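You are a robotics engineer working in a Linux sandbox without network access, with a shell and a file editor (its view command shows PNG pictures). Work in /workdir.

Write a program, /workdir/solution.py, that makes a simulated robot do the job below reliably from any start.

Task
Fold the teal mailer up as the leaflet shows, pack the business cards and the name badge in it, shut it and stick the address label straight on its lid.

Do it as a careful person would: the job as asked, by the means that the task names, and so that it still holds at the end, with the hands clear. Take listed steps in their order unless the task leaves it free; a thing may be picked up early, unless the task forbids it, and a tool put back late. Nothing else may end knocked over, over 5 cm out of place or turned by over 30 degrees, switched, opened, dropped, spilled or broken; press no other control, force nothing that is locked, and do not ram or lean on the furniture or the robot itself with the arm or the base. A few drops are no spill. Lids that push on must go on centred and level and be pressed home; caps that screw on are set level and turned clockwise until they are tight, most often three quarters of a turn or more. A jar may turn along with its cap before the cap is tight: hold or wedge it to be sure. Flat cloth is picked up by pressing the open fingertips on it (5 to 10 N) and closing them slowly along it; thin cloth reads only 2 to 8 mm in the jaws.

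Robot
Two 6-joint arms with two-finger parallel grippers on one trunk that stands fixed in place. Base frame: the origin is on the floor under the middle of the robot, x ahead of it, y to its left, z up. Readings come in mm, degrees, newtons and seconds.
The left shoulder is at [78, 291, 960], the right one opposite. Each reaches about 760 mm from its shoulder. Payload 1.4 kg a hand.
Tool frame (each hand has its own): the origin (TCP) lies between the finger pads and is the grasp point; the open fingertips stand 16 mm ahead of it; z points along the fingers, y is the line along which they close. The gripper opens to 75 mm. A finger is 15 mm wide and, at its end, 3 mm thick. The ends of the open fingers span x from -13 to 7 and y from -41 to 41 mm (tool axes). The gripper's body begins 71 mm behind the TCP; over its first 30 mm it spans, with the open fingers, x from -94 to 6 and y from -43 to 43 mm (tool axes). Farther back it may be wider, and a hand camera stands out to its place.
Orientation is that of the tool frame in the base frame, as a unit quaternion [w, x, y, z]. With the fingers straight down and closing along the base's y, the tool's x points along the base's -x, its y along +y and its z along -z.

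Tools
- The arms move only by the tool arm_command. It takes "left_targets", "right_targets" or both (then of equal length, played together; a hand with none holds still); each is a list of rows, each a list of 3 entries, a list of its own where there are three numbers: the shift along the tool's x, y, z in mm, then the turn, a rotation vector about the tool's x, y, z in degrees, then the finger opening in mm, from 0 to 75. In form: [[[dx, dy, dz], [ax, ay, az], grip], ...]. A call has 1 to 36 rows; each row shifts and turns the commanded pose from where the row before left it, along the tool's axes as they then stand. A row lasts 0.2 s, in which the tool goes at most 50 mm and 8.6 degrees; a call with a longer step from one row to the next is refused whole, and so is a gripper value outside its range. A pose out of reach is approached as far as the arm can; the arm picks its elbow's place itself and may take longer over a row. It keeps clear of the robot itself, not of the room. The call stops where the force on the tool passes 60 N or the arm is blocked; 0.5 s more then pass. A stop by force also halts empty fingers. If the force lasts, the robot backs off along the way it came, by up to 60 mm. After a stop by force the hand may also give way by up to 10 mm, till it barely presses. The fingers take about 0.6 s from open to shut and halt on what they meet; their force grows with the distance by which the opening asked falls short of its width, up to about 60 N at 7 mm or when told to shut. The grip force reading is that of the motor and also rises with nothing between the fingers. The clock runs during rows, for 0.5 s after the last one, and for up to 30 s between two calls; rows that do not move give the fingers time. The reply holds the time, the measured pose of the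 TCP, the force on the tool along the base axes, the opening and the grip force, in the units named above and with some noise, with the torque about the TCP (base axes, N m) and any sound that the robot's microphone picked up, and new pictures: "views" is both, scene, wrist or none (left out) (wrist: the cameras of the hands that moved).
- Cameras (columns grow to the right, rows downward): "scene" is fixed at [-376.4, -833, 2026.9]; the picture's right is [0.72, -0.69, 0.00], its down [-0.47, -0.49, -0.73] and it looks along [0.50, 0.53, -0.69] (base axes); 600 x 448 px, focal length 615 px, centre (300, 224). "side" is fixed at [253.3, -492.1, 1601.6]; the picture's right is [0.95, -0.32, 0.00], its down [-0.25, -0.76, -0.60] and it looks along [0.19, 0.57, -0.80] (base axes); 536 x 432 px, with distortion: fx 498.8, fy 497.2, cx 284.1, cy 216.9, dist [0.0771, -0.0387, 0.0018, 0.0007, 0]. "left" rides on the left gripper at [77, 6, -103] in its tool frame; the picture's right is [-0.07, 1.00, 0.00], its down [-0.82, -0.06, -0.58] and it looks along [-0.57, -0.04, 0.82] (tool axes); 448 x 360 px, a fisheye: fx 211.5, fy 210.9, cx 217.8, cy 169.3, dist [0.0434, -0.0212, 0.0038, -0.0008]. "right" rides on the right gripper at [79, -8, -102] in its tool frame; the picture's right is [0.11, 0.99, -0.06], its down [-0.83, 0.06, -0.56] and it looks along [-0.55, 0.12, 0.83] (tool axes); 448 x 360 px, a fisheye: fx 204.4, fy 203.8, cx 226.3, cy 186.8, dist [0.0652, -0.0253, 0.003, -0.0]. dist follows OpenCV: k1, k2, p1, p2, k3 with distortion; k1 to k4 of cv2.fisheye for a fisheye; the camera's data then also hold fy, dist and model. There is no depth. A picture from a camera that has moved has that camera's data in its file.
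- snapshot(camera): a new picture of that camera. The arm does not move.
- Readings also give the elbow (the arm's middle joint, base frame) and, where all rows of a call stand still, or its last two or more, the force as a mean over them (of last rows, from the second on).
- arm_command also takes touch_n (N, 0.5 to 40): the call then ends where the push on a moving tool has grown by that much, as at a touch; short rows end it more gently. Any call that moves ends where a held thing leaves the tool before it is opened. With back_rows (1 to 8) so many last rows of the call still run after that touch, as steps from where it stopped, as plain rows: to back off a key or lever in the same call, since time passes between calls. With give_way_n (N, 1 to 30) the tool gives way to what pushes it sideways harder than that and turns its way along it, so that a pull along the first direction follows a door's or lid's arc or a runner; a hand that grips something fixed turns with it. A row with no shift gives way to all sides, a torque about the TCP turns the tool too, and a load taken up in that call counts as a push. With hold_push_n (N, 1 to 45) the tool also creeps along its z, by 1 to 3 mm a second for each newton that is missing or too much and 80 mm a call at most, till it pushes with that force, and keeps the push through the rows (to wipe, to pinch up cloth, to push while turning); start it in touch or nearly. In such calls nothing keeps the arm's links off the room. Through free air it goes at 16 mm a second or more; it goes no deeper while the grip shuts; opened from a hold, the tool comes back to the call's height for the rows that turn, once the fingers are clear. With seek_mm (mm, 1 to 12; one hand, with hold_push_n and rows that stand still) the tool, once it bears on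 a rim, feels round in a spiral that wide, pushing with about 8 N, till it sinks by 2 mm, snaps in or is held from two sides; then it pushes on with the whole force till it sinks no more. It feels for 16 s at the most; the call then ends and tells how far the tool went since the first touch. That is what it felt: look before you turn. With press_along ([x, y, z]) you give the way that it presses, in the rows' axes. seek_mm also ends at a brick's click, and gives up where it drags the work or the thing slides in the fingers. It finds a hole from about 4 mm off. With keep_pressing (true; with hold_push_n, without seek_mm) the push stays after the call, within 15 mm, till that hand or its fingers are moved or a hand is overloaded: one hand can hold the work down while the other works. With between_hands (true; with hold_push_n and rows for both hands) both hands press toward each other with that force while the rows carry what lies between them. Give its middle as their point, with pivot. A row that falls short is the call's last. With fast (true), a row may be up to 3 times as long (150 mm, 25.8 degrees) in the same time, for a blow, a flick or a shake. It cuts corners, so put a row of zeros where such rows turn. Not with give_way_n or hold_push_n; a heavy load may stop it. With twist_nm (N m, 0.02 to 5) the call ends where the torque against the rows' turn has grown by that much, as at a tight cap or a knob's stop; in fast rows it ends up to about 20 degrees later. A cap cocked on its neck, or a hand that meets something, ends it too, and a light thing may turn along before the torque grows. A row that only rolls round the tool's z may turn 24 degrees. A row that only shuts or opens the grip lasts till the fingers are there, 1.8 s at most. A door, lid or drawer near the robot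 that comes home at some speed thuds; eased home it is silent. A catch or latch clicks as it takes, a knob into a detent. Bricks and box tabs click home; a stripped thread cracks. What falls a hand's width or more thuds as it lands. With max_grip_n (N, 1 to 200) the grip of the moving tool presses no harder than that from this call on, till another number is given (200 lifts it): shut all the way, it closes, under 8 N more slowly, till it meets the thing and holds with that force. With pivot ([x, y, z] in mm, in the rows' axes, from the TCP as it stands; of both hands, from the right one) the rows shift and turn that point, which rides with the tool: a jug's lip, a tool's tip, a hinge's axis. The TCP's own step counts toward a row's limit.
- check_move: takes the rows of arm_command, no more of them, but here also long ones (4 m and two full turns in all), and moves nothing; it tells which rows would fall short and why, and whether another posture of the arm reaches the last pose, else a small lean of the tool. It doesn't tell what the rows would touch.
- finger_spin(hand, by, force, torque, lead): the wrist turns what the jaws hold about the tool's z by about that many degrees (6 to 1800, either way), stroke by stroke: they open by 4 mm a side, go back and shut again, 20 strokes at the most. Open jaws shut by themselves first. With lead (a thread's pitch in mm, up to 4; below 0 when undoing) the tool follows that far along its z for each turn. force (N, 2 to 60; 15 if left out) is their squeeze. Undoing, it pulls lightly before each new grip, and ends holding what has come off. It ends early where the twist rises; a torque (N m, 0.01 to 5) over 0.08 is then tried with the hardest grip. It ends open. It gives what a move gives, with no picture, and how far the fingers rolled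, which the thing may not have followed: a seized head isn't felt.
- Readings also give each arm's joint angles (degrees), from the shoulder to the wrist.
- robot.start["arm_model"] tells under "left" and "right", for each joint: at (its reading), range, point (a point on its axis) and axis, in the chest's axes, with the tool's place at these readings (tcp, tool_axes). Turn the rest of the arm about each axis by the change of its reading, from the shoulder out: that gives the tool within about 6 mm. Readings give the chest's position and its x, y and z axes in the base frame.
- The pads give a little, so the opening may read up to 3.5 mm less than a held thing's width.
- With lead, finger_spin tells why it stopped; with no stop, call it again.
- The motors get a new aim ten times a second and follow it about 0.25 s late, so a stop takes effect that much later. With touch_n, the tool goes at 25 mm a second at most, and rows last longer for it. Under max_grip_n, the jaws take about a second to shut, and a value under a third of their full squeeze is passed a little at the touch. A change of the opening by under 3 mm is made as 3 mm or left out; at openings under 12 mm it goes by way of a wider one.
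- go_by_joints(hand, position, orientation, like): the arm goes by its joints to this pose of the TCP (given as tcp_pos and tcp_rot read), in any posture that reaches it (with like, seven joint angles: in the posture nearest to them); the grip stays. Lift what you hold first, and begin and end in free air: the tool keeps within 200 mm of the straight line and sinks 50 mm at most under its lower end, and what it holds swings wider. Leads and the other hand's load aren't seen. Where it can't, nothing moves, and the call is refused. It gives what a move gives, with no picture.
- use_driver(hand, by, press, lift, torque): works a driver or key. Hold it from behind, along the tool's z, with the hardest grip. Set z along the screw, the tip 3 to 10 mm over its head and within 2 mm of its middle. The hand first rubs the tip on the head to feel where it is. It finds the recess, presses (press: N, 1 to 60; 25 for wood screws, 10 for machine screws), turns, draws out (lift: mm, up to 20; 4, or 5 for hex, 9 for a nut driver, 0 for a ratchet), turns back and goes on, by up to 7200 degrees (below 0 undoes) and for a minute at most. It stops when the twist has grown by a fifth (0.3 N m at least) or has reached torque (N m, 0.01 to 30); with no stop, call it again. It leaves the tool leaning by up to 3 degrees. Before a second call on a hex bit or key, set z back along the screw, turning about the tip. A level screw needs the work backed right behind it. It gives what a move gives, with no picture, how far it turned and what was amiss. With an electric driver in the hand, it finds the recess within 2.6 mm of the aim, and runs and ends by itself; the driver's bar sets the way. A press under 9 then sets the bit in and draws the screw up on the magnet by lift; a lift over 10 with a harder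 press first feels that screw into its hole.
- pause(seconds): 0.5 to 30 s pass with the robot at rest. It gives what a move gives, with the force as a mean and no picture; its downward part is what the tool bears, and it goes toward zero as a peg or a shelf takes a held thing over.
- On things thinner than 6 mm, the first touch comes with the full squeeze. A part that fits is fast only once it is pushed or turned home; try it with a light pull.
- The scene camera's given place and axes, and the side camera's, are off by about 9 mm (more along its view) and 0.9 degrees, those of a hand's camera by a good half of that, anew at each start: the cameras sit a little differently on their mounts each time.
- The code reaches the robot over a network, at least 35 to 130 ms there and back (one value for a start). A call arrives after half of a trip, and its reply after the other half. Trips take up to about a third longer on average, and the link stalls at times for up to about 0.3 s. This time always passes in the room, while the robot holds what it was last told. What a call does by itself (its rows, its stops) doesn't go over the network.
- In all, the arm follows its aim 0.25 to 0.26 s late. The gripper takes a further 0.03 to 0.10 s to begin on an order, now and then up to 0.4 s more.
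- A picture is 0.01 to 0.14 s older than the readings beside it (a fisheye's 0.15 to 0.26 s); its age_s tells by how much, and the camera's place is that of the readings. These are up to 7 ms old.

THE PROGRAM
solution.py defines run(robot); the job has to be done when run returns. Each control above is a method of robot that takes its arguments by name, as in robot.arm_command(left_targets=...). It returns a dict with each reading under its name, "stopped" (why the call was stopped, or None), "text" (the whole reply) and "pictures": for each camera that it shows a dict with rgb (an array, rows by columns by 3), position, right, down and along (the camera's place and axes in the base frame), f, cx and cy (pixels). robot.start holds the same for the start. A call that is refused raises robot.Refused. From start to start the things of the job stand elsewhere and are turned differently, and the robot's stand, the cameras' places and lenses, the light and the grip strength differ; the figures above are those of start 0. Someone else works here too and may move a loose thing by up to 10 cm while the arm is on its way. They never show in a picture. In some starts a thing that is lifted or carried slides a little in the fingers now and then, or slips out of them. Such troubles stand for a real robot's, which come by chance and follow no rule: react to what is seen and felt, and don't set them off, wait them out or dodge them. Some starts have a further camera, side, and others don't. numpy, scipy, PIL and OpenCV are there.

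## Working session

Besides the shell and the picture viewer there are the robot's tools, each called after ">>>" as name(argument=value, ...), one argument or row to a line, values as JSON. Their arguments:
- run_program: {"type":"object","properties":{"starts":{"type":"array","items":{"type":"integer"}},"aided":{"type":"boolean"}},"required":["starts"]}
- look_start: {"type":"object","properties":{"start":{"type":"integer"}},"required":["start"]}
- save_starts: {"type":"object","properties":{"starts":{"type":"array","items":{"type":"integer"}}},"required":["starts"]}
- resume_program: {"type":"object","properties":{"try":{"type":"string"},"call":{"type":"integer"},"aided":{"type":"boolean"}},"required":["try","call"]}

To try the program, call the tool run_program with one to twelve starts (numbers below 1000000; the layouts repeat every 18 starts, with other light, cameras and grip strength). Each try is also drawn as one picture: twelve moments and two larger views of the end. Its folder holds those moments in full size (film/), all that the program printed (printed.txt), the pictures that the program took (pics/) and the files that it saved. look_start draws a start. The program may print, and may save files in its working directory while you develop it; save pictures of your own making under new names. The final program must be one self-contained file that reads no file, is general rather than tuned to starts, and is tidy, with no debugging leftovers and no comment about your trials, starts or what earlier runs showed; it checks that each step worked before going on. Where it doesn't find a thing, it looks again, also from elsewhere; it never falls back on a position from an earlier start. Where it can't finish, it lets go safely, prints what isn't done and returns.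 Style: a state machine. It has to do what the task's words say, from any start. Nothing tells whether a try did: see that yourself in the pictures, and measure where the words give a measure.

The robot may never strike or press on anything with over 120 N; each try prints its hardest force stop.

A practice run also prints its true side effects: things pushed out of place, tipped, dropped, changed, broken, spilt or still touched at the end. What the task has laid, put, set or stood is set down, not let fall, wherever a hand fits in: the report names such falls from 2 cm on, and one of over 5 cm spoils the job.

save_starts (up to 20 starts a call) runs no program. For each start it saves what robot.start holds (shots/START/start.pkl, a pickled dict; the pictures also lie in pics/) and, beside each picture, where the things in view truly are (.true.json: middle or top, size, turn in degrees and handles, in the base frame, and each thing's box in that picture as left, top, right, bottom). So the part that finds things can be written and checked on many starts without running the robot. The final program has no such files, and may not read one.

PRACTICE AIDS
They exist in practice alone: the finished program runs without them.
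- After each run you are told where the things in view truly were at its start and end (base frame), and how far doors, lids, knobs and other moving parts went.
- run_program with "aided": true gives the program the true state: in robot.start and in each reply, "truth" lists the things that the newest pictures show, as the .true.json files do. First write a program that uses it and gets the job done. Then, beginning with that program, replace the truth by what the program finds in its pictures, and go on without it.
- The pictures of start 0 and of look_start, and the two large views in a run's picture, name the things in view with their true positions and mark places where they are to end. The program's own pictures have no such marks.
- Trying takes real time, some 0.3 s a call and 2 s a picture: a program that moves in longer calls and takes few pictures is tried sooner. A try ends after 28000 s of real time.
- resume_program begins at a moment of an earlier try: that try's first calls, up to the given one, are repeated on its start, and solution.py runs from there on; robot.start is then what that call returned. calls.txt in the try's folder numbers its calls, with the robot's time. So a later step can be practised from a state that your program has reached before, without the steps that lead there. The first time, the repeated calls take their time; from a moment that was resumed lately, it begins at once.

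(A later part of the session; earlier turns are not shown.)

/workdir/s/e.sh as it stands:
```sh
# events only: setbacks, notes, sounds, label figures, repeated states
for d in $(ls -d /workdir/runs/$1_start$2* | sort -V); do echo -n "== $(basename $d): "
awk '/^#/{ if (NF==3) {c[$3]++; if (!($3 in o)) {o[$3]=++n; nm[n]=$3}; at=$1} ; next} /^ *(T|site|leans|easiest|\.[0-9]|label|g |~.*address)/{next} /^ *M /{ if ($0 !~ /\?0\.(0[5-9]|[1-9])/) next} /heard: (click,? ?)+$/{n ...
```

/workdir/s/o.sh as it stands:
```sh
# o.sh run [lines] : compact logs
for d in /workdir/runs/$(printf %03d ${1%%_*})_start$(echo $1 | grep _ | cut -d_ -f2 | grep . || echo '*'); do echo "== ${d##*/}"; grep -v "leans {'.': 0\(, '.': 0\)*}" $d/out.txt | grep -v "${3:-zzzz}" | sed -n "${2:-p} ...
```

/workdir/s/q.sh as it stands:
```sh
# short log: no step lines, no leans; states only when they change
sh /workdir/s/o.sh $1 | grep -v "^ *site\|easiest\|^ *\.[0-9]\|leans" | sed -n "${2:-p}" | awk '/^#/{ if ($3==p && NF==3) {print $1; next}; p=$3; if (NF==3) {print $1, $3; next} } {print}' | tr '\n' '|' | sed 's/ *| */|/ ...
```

```bash
cd /workdir/s; ls; sh e.sh 136 '' 1100; echo ------; sh q.sh 136_225 '/take_label/,$p' 5000
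```

```text
10_head.py
20_arm.py
30_mailer.py
40_vision.py
42_things.py
45_calib.py
50_bench.py
52_map.py
60_motion.py
65_eyes.py
70_moves.py
72_handling.py
74_worker.py
76_shove.py
80_job.py
a.py
chk.py
ct.py
dev.py
dry.py
e.sh
ed.py
fin.sh
gp.py
l.sh
last.sh
mk.sh
mkdata.py
mm.py
mock.py
mt.py
o.sh
off.py
offd.py
pos.py
q.sh
sh.py
sl.py
tk.py
tr.py
tv.py
und.py
x.py
x.txt
== 136_start216: grasp 0.8 52.8 10.1|aside business cards [ 515.  -275.   768.5] 9.8 46.5|rake 38.7 [ 707.8 -114.3  766.5] -1.3 -107.0|rake 2.6 [ 612.1 -118.6  766.5] 6.7 -107.0|grasp 0.8 36.0 12.6|aside name badge [ 380.  -620.   766.5] 13.7 41.4|grasp 0.8 52.8 11.7|grasp 1.2 36.0 12.9|held 1 0.92 [-0.5 -4.2  1.9] [ 0.7  0.6 -4.9]|askew 2.2 [14.7 -4.2 60.5]| sur1 out5 fro2 bac3 ear3 sid3 pac5 win3 fla2 shu2 lid1 lab2 lab1 lab1 ins1
== 136_start218: grasp 0.8 56.4 9.6|aside business cards [ 410.  -545.   763.6] 31.7 24.8|grasp 0.8 33.7 9.3|aside name badge [ 365.  -275.   761.6] 54.9 17.0|grasp 0.4 34.0 3.3|aside name badge [ 395.  -620.   761.6] 59.4 13.8|rake 40.0 [ 408.2 -544.7  763.7] 154.5 -57.0|grasp 0.8 56.4 8.1|aside business cards [ 485.  -215.   763.6] 9.4 52.1|grasp 0.4 56.4 10.2|grasp 0.4 33.7 3.2|held 1 0.92 [-0.9  0.6  1.9] [ 2.5 -1.8  2.5]|askew 2.2 [13.7 -0.5 60.9]| sur1 out10 fro2 bac3 ear4 sid4 pac6 win3 fla2 shu2 lid1 lab2 lab1 lab1 ins1
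== 136_start220: grasp 0.4 36.4 9.5|aside name badge [ 470.  -305.   760.7] 6.2 54.8|grasp 0.8 60.0 5.5|aside business cards [ 515.  -215.   762.7] 53.9 16.9|!#327 stop row 3 (right hand): the held thing left the tool|grasp 0.4 59.6 55.1|aside business cards [ 605.  -275.   762.7] 11.6 51.3|grasp 0.8 60.0 6.0|!#487 stop row 3 (right hand): the held thing left the tool|grasp 0.8 36.2 11.8|held 1 0.94 [0.8 6.2 1.5] [ 2.1 -1.2  0.8]|askew 0.4 [18.7 -2.1 60. ]| sur1 out4 fro2 bac4 ear3 sid4 pac5 win3 fla2 shu2 lid1 lab2 lab1 lab1 ins1
== 136_start222: grasp 0.4 58.5 7.6|aside business cards [ 515.  -440.   775.6] 1.8 55.5|grasp 0.8 35.7 2.9|aside name badge [ 380.  -410.   773.6] 4.9 54.0|grasp 0.4 58.1 13.8|grasp 1.2 35.7 2.2|held 1 0.92 [ 0.6 -3.1  1.6] [-0.1 -1.2 -1.9]|askew -0.5 [14.9 -5.1 59.6]| sur1 out3 fro2 bac3 ear3 sid4 pac5 win3 fla2 shu2 lid1 lab2 lab1 lab1 ins1
== 136_start224: grasp 0.4 52.5 9.3|aside business cards [ 410.  -245.   776.5] 17.4 40.2|grasp 0.4 52.5 9.3|aside business cards [ 410.  -275.   776.5] 27.9 30.4|grasp 0.4 52.5 9.3|aside business cards [ 470.  -545.   776.5] 31.7 25.8|rake 21.1 [ 467.9 -543.3  776.3] 109.1 -57.0|grasp 0.8 52.5 9.3|aside business cards [ 410.  -245.   776.5] 17.5 40.0|grasp 1.2 52.5 10.4|#488 pack: the name badge moved|grasp 1.2 37.2 9.3|held 1 0.91 [-4.8 -2.2  2.1] [ 1.4 -2.2 -2.2]|askew -1.1 [16.4 -1.6 60.8]| sur1 out5 fro2 bac3 ear3 sid4 pac7 win3 fla2 shu2 lid1 lab2 lab1 lab1 ins1
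== 136_start225: !#160 stop row 1 (right hand): the held thing left the tool|grasp 1.2 51.1 51.3|aside business cards [ 485.  -230.   760.1] 10.4 46.9|rake 24.6 [ 697.6 -108.7  758.2] -2.1 -107.0|rake 3.2 [ 596.  -109.1  758.3] 17.2 -107.0|rake 13.6 [ 489.4 -108.   758.4] -139.5 -57.0|grasp 0.8 36.3 12.5|aside name badge [ 560.  -560.   758.1] 10.3 52.5|grasp 0.8 51.8 9.8|grasp 1.2 36.6 3.1|#616 stick_label: there is no place to look from|#618 stick_label: there is no place to look from|#618 stick_label: there is no place to look from|#618 stick_label: there is no place to look from|#618 stick_label: there is no place to look from|#618 stick_label: there is no place to look from|#618 stick_label: there is no place to look from|#618 stick_label: there is no place to look from|#618 stick_label: there is no place to look from|#618 stick_label: there is no place to look from|#623 stick_label: there is no place to look from|#623 stick_label: there is no place to look from|#623 stick_label: there is no place to look from|#623 stick_label: there is no place to look from|Not done: stick label, press label, i
== 136_start226: grasp 0.4 57.3 7.3|aside business cards [ 575.  -275.   778.3] 10.6 50.7|#179 lay_out_blank: the name badge moved|grasp 0.4 35.9 4.7|aside name badge [ 350.  -305.   776.3] 15.1 43.3|grasp 1.2 57.5 5.2|grasp 0.8 35.5 9.1|held 1 0.94 [-2.9 -6.7  2.4] [ 0.1 -0.6 -7.9]|askew 2.1 [15.6  2.9 60.8]| sur1 out5 fro2 bac3 ear3 sid3 pac5 win3 fla2 shu2 lid1 lab2 lab1 lab1 ins1
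== 136_start227: grasp 0.4 36.5 6.9|aside name badge [ 515.  -320.   772.4] 5.8 54.1|#236 fold_ears: the business cards moved|grasp 0.4 55.4 7.6|aside business cards [ 560.  -215.   774.4] 12.5 51.1|grasp 0.4 55.4 8.2|grasp 1.2 36.1 7.8|held 1 0.92 [0.9 1.  2.8] [ 1.7 -1.9 -2.3]|askew 1.5 [17.2 -3.2 60.7]| sur1 out3 fro2 bac3 ear4 sid4 pac5 win3 fla2 shu2 lid1 lab2 lab1 lab1 ins1
== 136_start229: grasp 0.4 52.1 6.4|grasp 0.8 34.2 8.0|held 1 0.94 [1.4 0.6 2. ] [ 1.2 -1.5 -0.7]|askew 1.2 [15.4  2.7 60.7]| sur1 out7 fro2 bac3 ear3 sid4 pac5 win3 fla2 shu2 lid1 lab2 lab1 lab1 ins1
== 136_start232: grasp 1.2 54.6 4.6|aside business cards [ 485.  -410.   764.8] 2.3 49.9|grasp 0.4 35.0 7.5|aside name badge [ 350.  -410.   762.8] 7.2 48.6|grasp 1.2 54.6 5.2|grasp 0.4 35.0 5.5|held 1 0.92 [2.6 1.4 1.7] [ 2.5 -0.5  2.7]|askew 1.2 [18.  -2.6 60.6]| sur1 out3 fro2 bac3 ear4 sid4 pac5 win3 fla2 shu2 lid1 lab2 lab1 lab1 ins1
------
#596 take_label|label 23.2 55 15 1 [ 97.4 586.8] 0.0|M 453,117/-91|#606|label 7.5 0 30 1 [ 0 601.6] 0.0|#616 stick_label|stick_label: there is no place to look from|#618|stick_label: there is no place to look from|#618|stick_label: there is no place to look from|#618|stick_label: there is no place to look from|#618|stick_label: there is no place to look from|#618|stick_label: there is no place to look from|#618|stick_label: there is no place to look from|#618|stick_label: there is no place to look from|#618|stick_label: there is no place to look from|#618|M 453,115/-91 LID=97 rw=80|stick_label: there is no place to look from|#623|stick_label: there is no place to look from|#623|stick_label: there is no place to look from|#623|stick_label: there is no place to look from|#623|stick_label: there is no place to look from|Not done: stick label, press label, inspect|letting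 go: there is no place to look from|#630 t1538 real 1801 cpu 89 MB 293|
```

```bash
cd /workdir/s; cat 65_eyes.py; cat 72_handling.py
```

```text
# ------------------------------------------------------------------------------------- looking

SIGHT_LINE = 19                                 # the middle of the unhidden field, above a camera's axis
SURE = 0.28                                     # least score of a thing that is really seen


class Eyes:
    """Keeps the bench model true, with the cameras on the hands."""
    LOOKOUTS = ((330, 480), (430, 300), (400, 100), (300, 30), (300, 200))

    def __init__(self, hands):
        self.hands, self.bench, self.random = hands, hands.bench, hands.random
        self.fixed = {'floor'}                  # creases that can no longer move

    def look_round(self, hand):
        views = []
        for x, y in self.LOOKOUTS:
            self.hands.go(hand, lookout(hand, x, -y * SIDE[hand], 1000), WIDE_OPEN)
            views.append(self.hands.look(hand))
        return views

    def calibration_poses(self, hand, blank, count):
        """Varied poses over the blank from which a hand's camera sees most of it."""
        arm, random, tries = self.hands[hand], self.random, 5000
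        tips = random.uniform([300, -170, 70], [560, 170, 230], (tries, 3))
        tips += [0, place(blank)[Y] / 2 - 60 * SIDE[hand], place(blank)[Z]]
        poses = (shift(*tips.T) @ turn(X, SIDE[hand] * random.uniform(-15, 65, tries))
                 @ turn(Y, 180 - random.uniform(-15, 55, tries)) @ turn(Z, random.uniform(-180, 180, tries)))
        joints, margin = joints_for(hand, poses)
        seen = arm.camera.share_seen(poses @ arm.mount, carry(blank, EDGE_POINTS[::12]))
        good = np.flatnonzero((margin > 8) & (seen > 0.5))
        good = good[self.hands.clearance(hand, joints[good], WIDE_OPEN) > 25]
        if len(good) < count:
            raise Setback('the blank lies out of sight')
        scaled, chosen = joints[good] / [15, 15, 25, 35, 25, 50], [0]
        while len(chosen) < count:
            chosen.append(norm(scaled[:, None] - scaled[chosen], axis=-1).min(1).argmax())
        left, tour, at = list(good[chosen]), [], arm.joints
        while left:
            tour.append(left.pop(np.abs(joints[left] - at).max(1).argmin()))
            at = joints[tour[-1]]
        return poses[tour]

    def circle_blank(self, hand):
        """One hand's pictures of the bench and the flat blank, and the blank's rough pose."""
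        views = self.look_round(hand)
        (share, blank), view = max(((find_blank(view, self.bench.height), view) for view in views), key=lambda f: f[0][0])
        if share < 0.4:
            raise Setback('no flat mailer is to be seen')
        blank = view.pose @ inv(sight_blank(view, blank).camera)
        self.bench.corner[Z, 3] = place(blank)[Z]
        over_blank = norm(GRID[..., :2] - place(blank)[:2], axis=-1) < 120
        self.bench.set_clutter(np.where(over_blank, 20, self.bench.clutter))
        for pose in self.calibration_poses(hand, blank, 30):
            self.hands.go(hand, pose)
            views.append(self.hands.look(hand))
        self.hands.park(hand)
        return views, blank

    def survey(self):
        """Calibrates both arms on the flat blank, finds the things and maps the bench."""
        hands, bench = self.hands, self.bench
        for hand in sorted(HANDS, key=lambda hand: SIDE[hand] * place(hands[hand].pose)[Y]):
            hands.park(hand)
        (left, blank), (right, _) = (self.circle_blank(hand) for hand in HANDS)
        guesses = {view: find_blank(view, bench.height)[1] for view in left + right}
        for _ in range(2):
            surveys = [ArmSurvey(views, [sight_blank(view, guesses[view]) for view in views]) for views in (left, right)]
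            (hands[LEFT].errors, hands[RIGHT].errors), blank = calibrate(surveys, blank)
            for view in guesses:
                hands[view.hand].correct(view)
                guesses[view] = blank
        for survey in surveys:
            arm = hands[survey.hand]
            arm.aim = Way(arm.pose, WIDE_OPEN)
            if ((survey.misses(arm.errors, blank) ** 2).sum(1) > 40).mean() > 0.25:
                raise Setback('the pictures of the blank do not agree')
        bench.mailer = Mailer(blank)
        bench.corner[Z, 3] = place(blank)[Z] - CARD / 2
        wide = len(self.LOOKOUTS)
        for name in (CARDS, BADGE, LABEL):
            top = bench.height + LOOKS[FEEDER if name == LABEL else name].size[Z]
            if not (self.spot(name, left[:wide] + right[:wide], top) or self.spot(name, left + right, top, SURE / 2)):
                raise Setback(f'no {name} to be seen')
        bench.corner, heights = map_bench(left + right, bench.mailer, bench.things.values())
        bench.set_clutter(heights)

    def viewpoint(self, hand, points, direction, distance):
        """A pose from which a hand's camera sees some points from about this direction and distance, or None."""
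        arm, random, count = self.hands[hand], self.random, 1500
        toward = unit(unit(direction) + random.normal(0, 0.3, (count, 3)) * random.uniform(0, 1.6, (count, 1)))
        ranges = distance * random.uniform(0.92, 1.35, count)
        cameras = (shift(*((points.min(0) + points.max(0)) / 2 + toward * ranges[:, None]).T)
                   @ turn(Z, atan(toward[:, Y], toward[:, X])) @ turn(Y, 180 + np.degrees(np.arccos(toward[:, Z])))
                   @ turn(Z, random.uniform(0, 360, count)) @ turn(X, -SIGHT_LINE))
        poses = cameras @ inv(arm.mount)
        joints, margin = joints_for(hand, poses)
        costs = (60 * norm(toward - unit(direction), axis=1) + 40 * np.abs(ranges / distance - 1) + 0.12 * np.abs(joints[:, 5])
                 + 0.05 * np.abs(joints - arm.joints).max(1) - 150 * arm.camera.share_seen(cameras, points))
        costs[(margin < 8) | (self.hands.clearance(hand, joints, WIDE_OPEN) < 32)] = np.inf
        return None if np.isinf(costs.min()) else poses[costs.argmin()]

    def aim(self, hand, points, direction, distance):
        pose = self.viewpoint(hand, points, direction, distance)
        if pose is None:
            raise Setback('there is no place to look from')
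        self.hands.go(hand, pose, WIDE_OPEN)

    def note(self, thing):
        if thing.name == LABEL and place(thing.pose)[Z] > self.bench.height + LOOKS[FEEDER].size[Z] - 7:
            if thing.pose[:3, 0] @ self.bench.corner[:3, 0] < 0:
                thing = thing._replace(pose=thing.pose @ turn(Z, 180))
            self.bench.things[FEEDER] = Thing(FEEDER, thing.pose @ shift(FEEDER_BEHIND_LABEL, 0, 0), 1.0)
        self.bench.things[thing.name] = thing
        return thing

    def spot(self, name, views, top, least=SURE):
        """Searches pictures for a thing whose top lies at this height, and notes it."""
        score, thing = max((spot_thing(name, view, top) for view in views), key=lambda find: find[0])
        return self.note(thing) if score > least else None

    def find(self, name, hand):
        """A close look at a thing; where it is not, wider looks from other sides."""
        top = place(self.bench.things[name].pose)[Z]
        for distance, stray in ((210, 0), (320, 0), (320, 0.5), (360, 0.5), (360, 0.8)):
            for _ in range(2):
                last = place(self.bench.things[name].pose)
                direction = UP + 0.3 * unit(SHOULDER[hand] - last) + self.random.normal(0, stray, 3) * [1, 1, 0]
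                self.aim(hand, last[None], direction, distance)
                thing = self.spot(name, [self.hands.look(hand)], top)
                if thing is None:
                    break
                if distance == 210 and norm(place(thing.pose) - last) < 40:
                    return thing
                distance, stray = 210, 0
        raise Setback(f'no {name} to be seen')

    def still_there(self, name, hand):
        """Whether, seen from where the hand is, a thing lies where it lay before."""
        before = self.bench.things[name]
        share, thing = fit_thing(before, [self.hands.look(hand)])
        return share > 0.45 and norm(place(thing.pose) - place(before.pose)) < 7

    def slip_of_label(self, holder):
        """How the held label has shifted and turned in the jaws, as the other hand sees it against the lid."""
        label, hand = self.hands[holder].held(), OTHER[holder]
        finds = [(0.45, label)]
        for distance in (200, 240, 220, 270, 250):
            pose = self.viewpoint(hand, label.corners(), UP + 0.3 * (label.pose[:3, 2] - [0, SIDE[hand], 0]), distance)
            if pose is None or unit(place(pose @ self.hands[hand].mount - label.pose)) @ label.pose[:3, 2] < 0.55:
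                continue
            self.hands.go(hand, pose, WIDE_OPEN)
            view = self.hands.look(hand)
            finds += [fit_thing(label._replace(pose=label.pose @ shift(-27, 0, 0) @ turn(Z, yaw) @ shift(27, 0, 0)), [view], (6, 6, 3, 5, 5, 8))
                      for yaw in (0, -8, 8, -16, 16, -24, 24)]
            if max(share for share, _ in finds) > 0.7:
                break
        _, seen = max(finds, key=lambda find: find[0])
        slip = inv(label.pose) @ seen.pose
        LOG('held', len(finds) // 7, '%.2f' % _, place(slip), rotvec_of(slip))
        return shift(*place(slip)[:2], 0) @ turn(Z, yaw_of(slip))

    def watch(self, unsure=()):
        """The free hands bring the mailer's model up to date, from other places where need be; gives their views."""
        seen = self.bench.mailer
        free = sorted((hand for hand in HANDS if self.hands[hand].load is None), key=lambda hand: apart(self.hands[hand].pose, seen.pose))
        for stray in (0, 0.2, 0.4, 0.6):
            aimed_at, points = seen, seen.edges()[0][::10]
            for hand in free:
                self.aim(hand, points, self.random.normal((-0.35, -0.7 * SIDE[hand], 1), (stray, stray, 0)),
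                         150 + 0.28 * norm(np.ptp(points, axis=0)) + 100 * stray)
            views = [self.hands.look(hand) for hand in free]
            error, seen = self.track(views, unsure)
            if error < 0.12:
                self.bench.mailer = seen
                if apart(seen.pose, aimed_at.pose)[0] < 40:
                    return views
        raise Setback('the mailer is not to be made out')

    def track(self, views, unsure):
        held = [self.hands[hand].held() for hand in HANDS if self.hands[hand].load]
        packed = [item._replace(pose=self.bench.mailer.pose @ item.pose) for item in self.bench.packed.values()]
        for view, thing in itertools.product(views, [*self.bench.things.values(), *held, *packed]):
            view.overlook(thing)
        return find_mailer(self.bench.mailer, views, set(unsure) - self.fixed, set(PANEL) - self.fixed, self.random)


# ----------------------------------------------------------------------- moves in a thing's frame

def on_item(item, half_turn, tilt):
    """A grip across an item's width, with the hand leaning back along its length."""
    return turn(Z, half_turn) @ shift(2, 0, 3 + 7 * abs(sin(tilt)) - item.size[Z]) @ turn(Y, 180 - tilt)


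def pick_script(hand, item, hold):
    """Brings the open jaws down round an item."""
    wide = min(item.size[Y] + 22, WIDE_OPEN)
    return [Step(hand, [Way(shift(0, 0, 45) @ hold, wide)], True), Step(hand, [Way(hold, wide, speed=10)] * 2)]


def put_script(hand, grip, hold, depth, seat=np.eye(4)):
    """Brings an item in along its length, so much above its seat, and sets it down."""
    def at(x, z, opening=grip, back=0.0, speed=8):
        return Way(seat @ shift(x, 0, z) @ hold @ shift(0, 0, -back), opening, speed=speed)

    loose = min(grip + 16, WIDE_OPEN)
    return [Step(hand, [at(-24, depth + 8)], True),
            Step(hand, [at(-3, depth), at(-3, depth / 2), at(0, 2.5), at(0, 2.5)]),
            Step(hand, [at(0, 2.5, loose)] * 4 + [at(0, depth - 15, loose, 25, 12)])]


def seat_in_mailer(item):
    """Where an item's top belongs: against the back wall, clear of where the wings and the flap come down."""
    return shift({CARDS: 34, BADGE: -38}[item.name], HALF_DEPTH - item.size[X] / 2, item.size[Z] + CARD / 2) @ turn(Z, 90)


def rake_frames(item, headings):
    """Frames beyond the item's edges in these directions from its middle, with x pointing away from it."""
    edges = np.minimum(*(item.size[:2, None] / 2 / np.maximum(np.abs([cos(headings), sin(headings)]), 0.01)))
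    return item.pose @ turn(Z, headings) @ shift(edges + 8, 0, 0)


def rake_script(hand, length, tilt, roll):
    """The shut fingers bear on an item's edge from beyond it and draw it along."""
    def at(x, z, tilt):
        return shift(x, 0, z) @ turn(Y, 180 - tilt) @ turn(Z, roll)

    after, end = min(tilt, max(tilt - 15, 15)), -length - 12
    return [Step(hand, [Way(at(-10, 35, tilt))], True),
            Step(hand, [Way(at(2, 5, tilt)), Way(at(2, -7, tilt), force=down(1.5)), Way(at(end, -8, after), force=down(1.5), speed=9),
                        Way(at(end + 5, -6, after)), Way(at(end + 5, 40, after))])]


def on_label(x, z, swing, pitch, side, back=0.0):
    """Jaws round the label's free end; with a swing they come from aside and take a corner."""
    corner = -16 * np.clip(swing / 30, -1, 1)
    return shift(x, corner, z) @ turn(Z, swing) @ tip(-back, 0, 0, (cos(pitch), 0, -sin(pitch)), (0, side, 0))


def peel_script(hand, swing, pitch, side):
    def at(x, z, back=0.0, pitch=pitch):
        return on_label(x, z, swing, pitch, side, back)

    return [Step(hand, [Way(at(-27, 14, 38), 26)], True),
            Step(hand, [Way(at(-27, 2, 24), 24), Way(at(-27, 0), 24, speed=8), Way(at(-27, 0), 24)]),
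            Step(hand, [Way(at(-27, 0), 12)] + [Way(at(-27, 0))] * 4
                 + [Way(at(-25, 10), speed=5), Way(at(-21, 25), speed=5), Way(at(-17, 45), speed=5), Way(at(-20, 85), speed=8)])]


def lay_script(hand, swing, side):
    """Rolls the label down from its far end; the other hand pins it while the jaws draw off."""
    def at(x, z, pitch, back=0.0):
        return on_label(x, z, swing, pitch, side, back)

    return ([Step(hand, [Way(at(-19, 65, 18))], True)],
            [Step(hand, [Way(at(-19, 50, 30), speed=8)] + [Way(at(*stage), speed=5) for stage in ((-19, 36, 30), (-24, 20, 25), (-28, 6, 22))])],
            [Step(hand, [Way(at(-28, 9, 22), 12)] * 4 + [Way(at(-28, 9, 22, 30), 12, speed=5), Way(at(-28, 35, 22, 70), 12)])])


def pin_steps(hand, seat):
    """Steps that hold the label's far half down on the lid, and that leave it."""
    high, on = (leaning(hand, *place(seat @ shift(16, 0, z)), 0.9) for z in (35, 1))
    return [Step(hand, [Way(high), Way(on), Way(on, force=down(6))], True)], [Step(hand, [Way(on), Way(high)])]
```

```bash
cd /workdir/s; cat 80_job.py
```

```text
# ---------------------------------------------------------------------------- the state machine

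SITES = np.array(list(itertools.product(np.arange(335, 486, 15.0), np.arange(-240, 241, 24.0), np.arange(-114, -65, 8.0))))
OVERHANG = 21           # of the front wall over the bench's edge, for the first fold
LABEL_SEATS = shift(20, 0, WALL + CARD) @ turn(Z, np.array([90, -90]))
LABEL_SAG = 6           # degrees by which it hangs from the jaws
CLEARING_TILTS, PACKING_TILTS, OVER_WALL = (20, 30, 10, 0, 38, -10, 45), (36, 32, 40), 68
HOLDING_GRIP = {CARDS: 10, BADGE: 4}       # newtons
STATES = ('survey', 'lay_out_blank', 'fold_front', 'fold_back', 'fold_ears', 'fold_sides', 'pack',
          'fold_wings', 'fold_flap', 'shut', 'press_lid', 'take_label', 'stick_label', 'press_label', 'inspect')
PATIENCE = dict.fromkeys(STATES, 14) | {'lay_out_blank': 30, 'pack': 20}       # visits that a state may have


def cheapest(options):
    return min(options, key=lambda option: option[0])


class Job:
    """Each state is a method that does a part of the job, or sees it done, and names the next state."""

    def __init__(self, robot):
        self.bench = Bench()
        self.hands = Hands(robot, self.bench)
        self.eyes, self.worker = Eyes(self.hands), Worker(self.hands)
        self.slider = Slider(self.worker)
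        self.state, self.visits, self.shaken = 'survey', Counter(), False
        self.peaks, self.locked = {}, set()
        self.label_grip = self.label_home = None

    @property
    def mailer(self):
        return self.bench.mailer

    def run(self):
        while self.state != 'done':
            self.visits[self.state] += 1
            if self.visits[self.state] > PATIENCE[self.state]:
                self.give_up()
                return
            self.advance()

    def advance(self):
        try:
            if self.shaken:
                self.recover()
            self.state = getattr(self, self.state)()
        except Setback as setback:
            print(f'{self.state}: {setback}')
            self.shaken = True

    def recover(self):
        """Frees the hands after a setback and looks at the mailer anew."""
        self.free_hands()
        if self.mailer:
            self.eyes.watch(PANEL)
        if self.hands[RIGHT].load:
            self.lay_aside(self.swept_by(self.mailer.pose[None]))
        self.shaken = False

    def give_up(self):
        print('Not done:', ', '.join(STATES[STATES.index(self.state):]).replace('_', ' '))
        for step in (self.recover, self.return_label, lambda: self.hands.park(LEFT), lambda: self.hands.park(RIGHT)):
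            try:
                step()
            except Setback as setback:
                print(f'letting go: {setback}')

    def free_hands(self):
        if self.hands[RIGHT].has_lost_item():
            item, self.hands[RIGHT].load = self.hands[RIGHT].held(), None
            self.eyes.note(item._replace(pose=shift(*place(item.pose)[:2], self.bench.height + item.size[Z])))
        for hand in sorted(HANDS, key=lambda hand: -place(self.hands[hand].pose)[Z]):
            if self.hands[hand].load is None:
                self.worker.withdraw(hand)
                self.hands[hand].squeeze = FULL_GRIP
            if self.hands[hand].adrift:
                self.hands.realign(hand)

    # ---- choosing where to work

    def loose_items(self):
        return [self.bench.things[name] for name in ITEMS if name not in self.bench.packed]

    def site_costs(self, sites):
        """How poor these places are for the mailer as it is, whatever is to be done there."""
        points = carry(sites, self.mailer.moved(np.eye(4)).edges()[0][::5])
        gaps = self.bench.distance(points, self.bench.movable).min(1)
        crowding = sum(distance_to_block(points, *item.block()).min(1) < 15 for item in self.loose_items())
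        return 3 * np.maximum(15 - gaps, 0) + 8 * crowding

    def lanes(self, sites):
        """The room that the mailer at these places leaves the right arm on its way out to the loose items."""
        points = carry(sites, self.mailer.moved(np.eye(4)).edges()[0][::10])[..., :2]
        way = np.vstack([np.linspace(place(item.pose), SHOULDER[RIGHT], 10)[:4, :2] for item in self.loose_items()])
        return np.min([norm(points - point, axis=-1).min(-1) for point in way], 0)

    def best_site(self, scripts, sites, fits_here, leans=LEANS):
        """The best pose for the mailer (None: where it is) and the best of the scripts to play there."""
        x, y = place(sites)[:, X], place(sites)[:, Y]
        costs = self.site_costs(sites)
        liking = 0.06 * np.abs(x - 395) + 0.025 * np.abs(y) + 0.12 * np.abs(yaw_of(sites) + 90 - 0.6 * atan(y, x))
        order = np.argsort(costs + liking)
        costs += (30 if 20 < self.mailer['back'] < 50 else 10) + 0.5 * liking
        options = []
        for rank, script in enumerate(scripts if fits_here else []):
            options.append((self.worker.judge_at_mailer(script, self.mailer.pose, leans)[0] + 2 * rank, None, rank))
        for few in [order[:90:2]] + np.array_split(order, len(order) // 90 + 1):
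            for rank, script in enumerate(scripts):
                totals = costs[few] + self.worker.judge_at_mailer(script, sites[few], leans)[0] + 2 * rank
                options.append((totals.min(), sites[few[totals.argmin()]], rank))
            total, site, choice = cheapest(options)
            if total < costs.min() + 15:
                break
        LOG('site', choice, site is not None and (place(site), yaw_of(site)), total, [int(o[0]) for o in options if o[1] is None], len(options))
        return site, choice

    def bring_mailer(self, scripts, leans=LEANS, overhang=-10, lane=0):
        """Takes the mailer to where one of the scripts can be played, and tells which."""
        def jutting(poses):
            return -self.bench.inset(carry(poses, [(x, -HALF_DEPTH, 0) for x in (-HALF_WIDTH, HALF_WIDTH)])).min(-1)

        sites = shift(SITES[:, 0], SITES[:, 1], place(self.mailer.pose)[Z]) @ turn(Z, SITES[:, 2])
        sites, fits_here = sites[jutting(sites) < overhang], jutting(self.mailer.pose) < overhang + 10
        if lane:
            lanes = self.lanes(sites)
            lane = min(lane, np.percentile(lanes, 70))
            sites, fits_here = sites[lanes >= lane], fits_here and self.lanes(self.mailer.pose) > lane - 25
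        site, choice = self.best_site(scripts, sites, fits_here, leans)
        if site is not None:
            self.carry_mailer(site)
        return choice

    def work_on_mailer(self, scripts, later=(), leans=LEANS):
        return self.perform(scripts[self.bring_mailer([script + list(later) for script in scripts], leans)], later, leans=leans)

    def perform(self, script, later=(), path=None, leans=LEANS):
        """Makes room for a script and for the mailer's path, and plays the script; gives the hands' leans."""
        frame = self.mailer.pose
        leans = self.worker.judge_at_mailer(script + list(later), frame, leans)[1]
        sweeps = self.worker.sweeps(script, frame, leans)
        self.make_room(np.vstack(list(sweeps.values()) + ([] if path is None else [self.swept_by(path)])))
        for hand in sweeps:
            self.hands.make_way(hand, frame @ key_ways(script, hand)[0] @ turn(Y, leans[hand]))
        LOG('leans', leans)
        self.worker.play(script, frame, leans)
        return leans

    def swept_by(self, path):
        points = carry(path, self.mailer.moved(np.eye(4)).edges()[0][::4]).reshape(-1, 3)
        return np.c_[points, np.full(len(points), 4)]

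    def easiest(self, scripts, leans=LEANS):
        return min(scripts, key=lambda script: self.worker.judge_at_mailer(script, self.mailer.pose, leans)[0])

    def carry_mailer(self, site):
        here = self.mailer.pose
        script = self.easiest([carry_script(hand, self.mailer, inv(here) @ site) for hand in HANDS])
        self.perform(script, path=blend(here, site, np.linspace(0, 1, 8)))
        self.bench.mailer = self.mailer.moved(site)
        self.eyes.watch()

    def make_room(self, spheres):
        """Sets aside the items that lie in the way of these spheres (x, y, z, radius)."""
        for name in [item.name for item in self.loose_items() if item.name in self.bench.movable]:
            if (distance_to_block(spheres[:, :3], *self.bench.things[name].block()) - spheres[:, 3]).min() < 10:
                self.bench.vain_tries[name] += 1
                self.set_aside(name, spheres)
                self.bench.vain_tries[name] = 0

    # ---- handling the items

    def is_inside(self, item):
        return len(self.locked) == 2 and (np.abs(place(inv(self.mailer.pose) @ item.pose)[:2]) < (HALF_WIDTH, HALF_DEPTH)).all()

    def find_loose(self, name):
        """Looks for an item. One that proves to lie in the box is noted as packed, and None is given."""
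        self.hands.park(LEFT)
        item = self.eyes.find(name, RIGHT)
        if not self.is_inside(item):
            return item
        self.bench.packed[name] = self.bench.things.pop(name)._replace(pose=inv(self.mailer.pose) @ item.pose)
        return None

    def grip_costs(self, item, poses, tilts):
        """The grips (half turn, tilt) with these tilts, and how hard each is with the item at each of these poses."""
        grips = list(itertools.product((0, 180), tilts))
        ignoring = (item.name, MAILER) if self.mailer['front'] < 20 else (item.name,)
        return grips, np.array([tilts.index(tilt) + self.worker.judge(pick_script(RIGHT, item, on_item(item, half_turn, tilt)), poses, ignoring)[0]
                                for half_turn, tilt in grips])

    def pick_up(self, item, tilts):
        """Picks an item up, if a grip with one of these tilts is in reach; tells whether one was."""
        grips, costs = self.grip_costs(item, item.pose, tilts)
        half_turn, tilt = grips[costs.argmin()]
        LOG('easiest', half_turn, tilt, costs.min())
        if costs.min() > 20:
            return False
        arm, (hover, lower) = self.hands[RIGHT], pick_script(RIGHT, item, on_item(item, half_turn, tilt))
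        self.worker.play([hover], item.pose)
        if not self.eyes.still_there(item.name, RIGHT):
            raise Setback(f'the {item.name} moved')
        self.worker.play([lower], item.pose)
        self.hands.grasp(RIGHT, item.size[Y], HOLDING_GRIP[item.name])
        arm.load = item._replace(pose=inv(on_item(item, 0, tilt)))
        del self.bench.things[item.name]
        self.hands.follow(RIGHT, [Way(shift(0, 0, 45) @ arm.aim.pose, arm.aim.grip)])
        return True

    def put_down(self, seat, depth):
        arm = self.hands[RIGHT]
        *lower, leave = put_script(RIGHT, arm.aim.grip, inv(arm.load.pose), depth)
        self.worker.play(lower, seat)
        self.eyes.note(arm.load._replace(pose=seat))
        arm.load = None
        self.worker.play([leave], seat)
        arm.squeeze = FULL_GRIP

    def best_rake(self, item):
        """The cost, script and frame of the best way to draw an item to where it can be gripped."""
        headings = np.arange(0, 360, 10.0)
        frames, options = rake_frames(item, headings), []
        for length in (50, 100):
            paths = shift(*(-np.linspace(0.4 * length, length + 15, 5)[:, None] * frames[:, None, :3, 0]).T) @ item.pose
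            outline = np.vstack([item._replace(pose=np.eye(4)).corners()[1::2], np.zeros(3)])
            points = carry(paths, outline)
            room = np.minimum(self.bench.distance(points, (item.name,)), self.bench.inset(points) - 15).min((0, 2))
            ends = shift(*-length * frames[:, :3, 0].T) @ item.pose
            costs = (3 * np.maximum(8 - room, 0) + 0.4 * np.minimum(self.grip_costs(item, ends, CLEARING_TILTS)[1].min(0), 60)
                     + 0.1 * np.maximum(norm((place(ends) - SHOULDER[RIGHT])[:, :2], axis=1) - 480, 0) + 3 * np.abs(sin(2 * headings)))
            for tilt, roll in itertools.product(range(0, 61, 5), (0, 90, -90, 180)):
                script = rake_script(RIGHT, length, tilt, roll)
                totals = costs + self.worker.judge(script, frames, (item.name,))[0] + abs(tilt - 10) / 8
                options.append((totals.min(), script, frames[totals.argmin()]))
        return cheapest(options)

    def set_aside(self, name, spheres):
        """Lays an item where it is easy to pick up and clear of these spheres."""
        for _ in range(5):
            item = self.find_loose(name)
            if item is None:
                return
            if self.pick_up(item, CLEARING_TILTS):
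                self.lay_aside(spheres)
                return
            neighbours = [other.name for other in self.loose_items() if other.name != name and apart(other.pose, item.pose)[0] < 200]
            cost, script, frame = self.best_rake(item)
            LOG('rake', cost, place(item.pose), yaw_of(frame), place(script[1].ways[-1].pose)[X])
            if cost > 25 and neighbours and self.pick_up(self.eyes.find(neighbours[0], RIGHT), CLEARING_TILTS):
                self.lay_aside(np.vstack([spheres, np.r_[place(item.pose), 150]]))
            elif cost < 90:
                self.worker.play(script, frame)
                self.eyes.note(item._replace(pose=shift(*place(self.hands[RIGHT].pose - frame)[:2], 0) @ item.pose))
            else:
                break
        raise Setback(f'the {name} cannot be picked up')

    def lay_aside(self, spheres):
        item = self.hands[RIGHT].load
        spots = level_points(np.arange(260, 640, 15.0), np.arange(-620, 60, 15.0), self.bench.height + item.size[Z]).reshape(-1, 3)
        out = (spots - SHOULDER[RIGHT]) * [1, 1, 0]
        seats = shift(*spots.T) @ turn(Z, atan(out[:, Y], out[:, X]))
        corners = carry(seats, item._replace(pose=np.eye(4)).corners()[1::2])
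        low = spheres[spheres[:, Z] - spheres[:, 3] < self.bench.height + 40]
        room = np.min([self.bench.distance(corners).min(1), self.bench.distance(spots) - 25, self.bench.inset(corners).min(1) + 15,
                       [(distance_to_block(low[:, :3], seat, item.size / 2) - low[:, 3]).min() for seat in seats]], 0)
        costs = (0.03 * np.maximum(55 - room, 0) ** 2 + 0.04 * np.abs(norm(out, axis=1) - 430) + 0.04 * np.abs(spots[:, Y] + 440)
                 + self.worker.judge(put_script(RIGHT, item.size[Y], inv(item.pose), 35), seats, ())[0])
        LOG('aside', item.name, spots[costs.argmin()], costs.min(), room[costs.argmin()])
        self.put_down(seats[costs.argmin()], 35)

    def lay_strains(self, grip, sites):
        """How hard it is to lay the label with this grip, from the front and from the back."""
        return self.worker.judge(sum(lay_script(LEFT, *grip), []), sites[..., None, :, :] @ LABEL_SEATS, (MAILER,))[0]

    def return_label(self):
        if self.hands[LEFT].load:
            self.worker.play(sum(lay_script(LEFT, *self.label_grip), []), self.label_home)
            self.hands[LEFT].load = None

    def lock_side(self, hand, leans):
        """Levers on a rolled side wall till its tabs click, and lets it go."""
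        arm, clicks = self.hands[hand], self.hands.clicks
        for _ in range(4):
            self.worker.play([squeeze_step(hand, min(arm.width + 3.5, 20))], self.mailer.pose, leans)
            if arm.width < 6.8:
                break
        for step in lever_steps(hand):
            home = self.hands.clicks >= clicks + 2
            self.worker.play([step], self.mailer.pose, leans)
            if home or apart(arm.pose, arm.aim.pose)[0] > 90:
                break
        self.hands.wait(6)
        slid = place(arm.pose - self.mailer.pose @ astride_side(hand, 98, 29, 0))
        self.bench.mailer = self.mailer.moved(shift(*slid[:2], 0) @ self.mailer.pose)
        self.hands.let_go(hand, 18)
        self.worker.play(leave_side(hand, arm.width), self.mailer.pose, leans)

    def next_peak(self, crease, usual, wanted, most):
        """How far to overbend a crease: as usual at first, then by what the last bend fell short."""
        if crease in self.peaks and self.mailer[crease] > wanted - 30:
            usual = max(usual, self.peaks[crease] + (wanted - self.mailer[crease]) / SPRING)
        self.peaks[crease] = min(usual, most)
        return self.peaks[crease]

    # ---- the states

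    def survey(self):
        self.eyes.survey()
        return 'lay_out_blank'

    def lay_out_blank(self):
        """Slides the blank till its front wall juts out over the bench's edge, and makes the first fold."""
        def overhangs(poses):
            return -self.bench.inset(carry(poses, [(x, -HALF_DEPTH - WALL, 0) for x in (-50, 50)]))

        if self.mailer['front'] > 50:
            return 'fold_front'
        facing_edge = turn(Z, yaw_of(self.bench.corner) - 90)
        sites = shift(400, np.arange(-260, 261, 10.0), place(self.mailer.pose)[Z]) @ facing_edge
        sites = sites @ shift(0, overhangs(sites).mean(1) - OVERHANG, 0)
        scripts = [first_fold_script(hand, self.mailer, tilt) for tilt in (30, 26, 22, 19) for hand in HANDS]
        here = overhangs(self.mailer.pose)
        ready = here.min() > 14 or (self.mailer['front'] > 30 and abs(wrap(yaw_of(self.mailer.pose) + 90)) < 40)
        site, choice = self.best_site(scripts, sites, ready, LEANS[:3])
        if site is None:
            self.perform(scripts[choice], leans=LEANS[:3])
            self.eyes.watch(['front'])
        else:
            short = max(OVERHANG - here.min(), 0) * (apart(site, self.mailer.pose)[0] < 30 and here.min() > 0)
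            path = self.slider.path(site @ shift(0, -short, 0))
            self.make_room(self.swept_by(path) + [0, 0, 0, 10])
            self.slider.slide(path)
            self.eyes.watch()
        return 'lay_out_blank'

    def fold_front(self):
        if self.mailer['front'] > 84 or self.peaks.get('front') == 165:
            return 'fold_back'
        peak = self.next_peak('front', 149, 89, 165)
        self.work_on_mailer([front_script(hand, self.mailer, peak) for hand in HANDS])
        self.eyes.watch(['front'])
        return 'fold_front'

    def fold_back(self):
        if self.mailer['back'] > 87 or (self.mailer['back'] > 75 and self.peaks.get('back') == 165):
            return 'fold_ears'
        if self.mailer['back'] < 28:
            scripts = [lift_lid_script(hand, self.mailer) for hand in (RIGHT, LEFT)]
            sequels = [back_script(hand, self.mailer.folded({'back': 40}), 152) for hand in (RIGHT, LEFT)]
            self.perform(scripts[self.bring_mailer([script + sequel for script, sequel in zip(scripts, sequels)])])
        else:
            peak = self.next_peak('back', 152, 92, 165)
            self.work_on_mailer([back_script(hand, self.mailer, peak) for hand in (RIGHT, LEFT)])
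        self.eyes.watch(['back', 'lid', 'front'])
        return 'fold_back'

    def fold_ears(self):
        for hand in HANDS:
            peaks = {end: self.next_peak(f'{hand} {end} ear', usual, 93, 162) for end, usual in (('back', 154), ('front', 144))
                     if hand not in self.locked and self.mailer[f'{hand} {end} ear'] < 84}
            if peaks:
                self.work_on_mailer([ears_script(hand, self.mailer, peaks)])
                self.eyes.watch([f'{hand} back ear', f'{hand} front ear'])
                return 'fold_ears'
        self.eyes.fixed.update(name for name in PANEL if name.endswith('ear'))
        return 'fold_sides'

    def fold_sides(self):
        if not self.locked and self.mailer['back'] < 83.5 and self.visits['fold_sides'] % 2:
            self.work_on_mailer([back_script(hand, self.mailer) for hand in (RIGHT, LEFT)])
            self.eyes.watch(['back'])
            return 'fold_sides'
        for hand in (RIGHT, LEFT):
            if hand not in self.locked:
                clicks = self.hands.clicks
                script = straddle_side(hand) if self.mailer[f'{hand} outer'] > 73 else side_script(hand, self.mailer)
                self.lock_side(hand, self.work_on_mailer([script], lever_steps(hand)[:3], LEANS[:3]))
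                self.eyes.watch([f'{hand} {part}' for part in ('outer', 'top', 'inner')])
                if self.hands.clicks > clicks and self.mailer[f'{hand} outer'] > 73:
                    self.locked.add(hand)
                    self.eyes.fixed.update(locked_side(hand))
                    self.bench.mailer = self.mailer.folded(locked_side(hand))
                return 'fold_sides'
        return 'pack'

    def pack(self):
        if not self.loose_items():
            return 'fold_wings'
        item = self.loose_items()[0]
        seat, room = seat_in_mailer(item), 15 * self.visits['pack']
        if not self.is_inside(item):
            script = put_script(RIGHT, item.size[Y], on_item(item, 0, PACKING_TILTS[0]), OVER_WALL, seat)
            self.bring_mailer([script], NO_LEAN, lane=60 + room)
        item = self.find_loose(item.name)
        if item and self.pick_up(item, PACKING_TILTS):
            self.eyes.watch()
            self.hands.park(LEFT)
            self.put_down(self.mailer.pose @ seat, OVER_WALL)
            self.eyes.watch()
        elif item:
            self.set_aside(item.name, self.swept_by(self.mailer.pose[None]) + [0, 0, 0, room])
        return 'pack'

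    def fold_wings(self):
        for hand in HANDS:
            if self.mailer[f'{hand} wing'] < 92:
                self.work_on_mailer([wing_script(hand, self.mailer, self.next_peak(f'{hand} wing', 174, 98, 195))])
                self.eyes.watch([f'{hand} wing'])
                return 'fold_wings'
        return 'fold_flap'

    def fold_flap(self):
        if self.mailer['flap'] > 45:
            return 'shut'
        self.work_on_mailer([flap_script(hand, self.mailer, 110) for hand in HANDS])
        self.eyes.watch(['flap'])
        return 'fold_flap'

    def shut(self):
        """Tucks the flap in. Under a lid that hangs ajar the box can't be carried, so then it stays where it is."""
        if self.mailer['lid'] > 70:
            return 'press_lid'
        scripts = [shut_script(hand, self.mailer) for hand in (RIGHT, LEFT)]
        ajar = self.mailer['lid'] > 25
        self.perform(self.easiest(scripts, NO_LEAN) if ajar else scripts[self.bring_mailer(scripts, NO_LEAN, overhang=4)], leans=NO_LEAN)
        self.eyes.watch(['lid', 'flap'])
        return 'shut'

    def press_lid(self):
        if self.mailer['lid'] > 84 or self.visits['press_lid'] > 2:
            return 'take_label'
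        self.perform(self.easiest([[press_step(hand, 0, -36, 8)] for hand in (RIGHT, LEFT)]))
        self.eyes.watch(['lid', 'flap'])
        return 'shut'

    def take_label(self):
        """Peels the label off; where it could not be laid then, the box is first pushed farther out."""
        self.hands.park(RIGHT)
        label = self.eyes.find(LABEL, LEFT)
        pushes = np.array([0, 25, 40, 55, 70, 85, 100])
        sites = self.mailer.pose @ shift(0, pushes, 0)
        pinning = self.worker.judge(sum(pin_steps(RIGHT, LABEL_SEATS[0]), []), sites, (MAILER,))[0]
        site_costs, options = pinning + (pushes > 0) * (14 + 0.1 * pushes + self.site_costs(sites)), []
        for swing, side in itertools.product(range(-75, 76, 15), (1, -1)):
            costs = self.lay_strains((swing, side), sites).min(1) + site_costs + 0.25 * abs(swing)
            for pitch in range(30, 56, 5):
                peel = peel_script(LEFT, swing, pitch, side)
                strain = self.worker.judge(peel, label.pose, (LABEL,))[0] + 0.4 * (pitch - 30)
                options.append((costs.min() + strain, pushes[costs.argmin()], peel, swing, side))
        _, push, peel, swing, side = cheapest(options)
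        LOG('label', _, push, swing, side, self.lay_strains((swing, side), self.mailer.pose), self.worker.judge(peel, label.pose, (LABEL,))[0])
        if push:
            self.perform(self.easiest([push_script(hand, push) for hand in HANDS]), leans=LEANS[:3])
            self.bench.mailer = self.mailer.moved(self.mailer.pose @ shift(0, push, 0))
            self.eyes.watch()
            return 'take_label'
        self.worker.play(peel, label.pose)
        if self.eyes.still_there(LABEL, LEFT):
            raise Setback('the label has stayed on the feeder')
        self.hands[LEFT].load = label._replace(pose=inv(on_label(-27, 0, swing, -LABEL_SAG, side)))
        self.label_grip, self.label_home = (swing, side), self.bench.things.pop(LABEL).pose
        return 'stick_label'

    def stick_label(self):
        if self.hands[LEFT].load is None:
            return 'press_label'
        seat = LABEL_SEATS[self.lay_strains(self.label_grip, self.mailer.pose).argmin()]
        hover, lay, leave = lay_script(LEFT, *self.label_grip)
        self.worker.play(hover, self.mailer.pose @ seat)
        self.eyes.watch()
        frame = self.mailer.pose @ seat @ inv(self.eyes.slip_of_label(LEFT))
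        self.worker.play(hover + lay, frame)
        self.eyes.note(Thing(STUCK_LABEL, self.mailer.pose @ seat, 1.0))
        self.hands[LEFT].load = None
        pin, unpin = pin_steps(RIGHT, seat)
        try:
            self.worker.play(pin, self.mailer.pose)
        finally:
            self.worker.play(leave, frame)
        self.worker.play(unpin, self.mailer.pose)
        return 'press_label'

    def press_label(self):
        self.hands.park(LEFT)
        seat = inv(self.mailer.pose) @ self.eyes.find(STUCK_LABEL, RIGHT).pose
        spots = carry(seat, [(-5, 0, 0), (-28, -16, 0), (-28, 16, 0), (28, 16, 0), (28, -16, 0)])
        self.perform(self.easiest([[press_step(hand, x, y, 5) for x, y, _ in spots] for hand in (RIGHT, LEFT)]))
        return 'inspect'

    def inspect(self):
        label = self.eyes.find(STUCK_LABEL, RIGHT)
        self.eyes.watch(['lid'])
        for hand in HANDS:
            self.hands.park(hand)
        if self.mailer['lid'] < 80:
            print('Not done: the lid has come open.')
        askew = wrap(yaw_of(label.pose) - yaw_of(self.mailer.pose), 90)
        LOG('askew', askew, place(inv(self.mailer.pose) @ label.pose))
        if abs(askew) > 8:
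            print(f'Not done: the label sits {abs(askew):.0f} degrees askew.')
        return 'done'


def run(robot):
    Job(robot).run()
```

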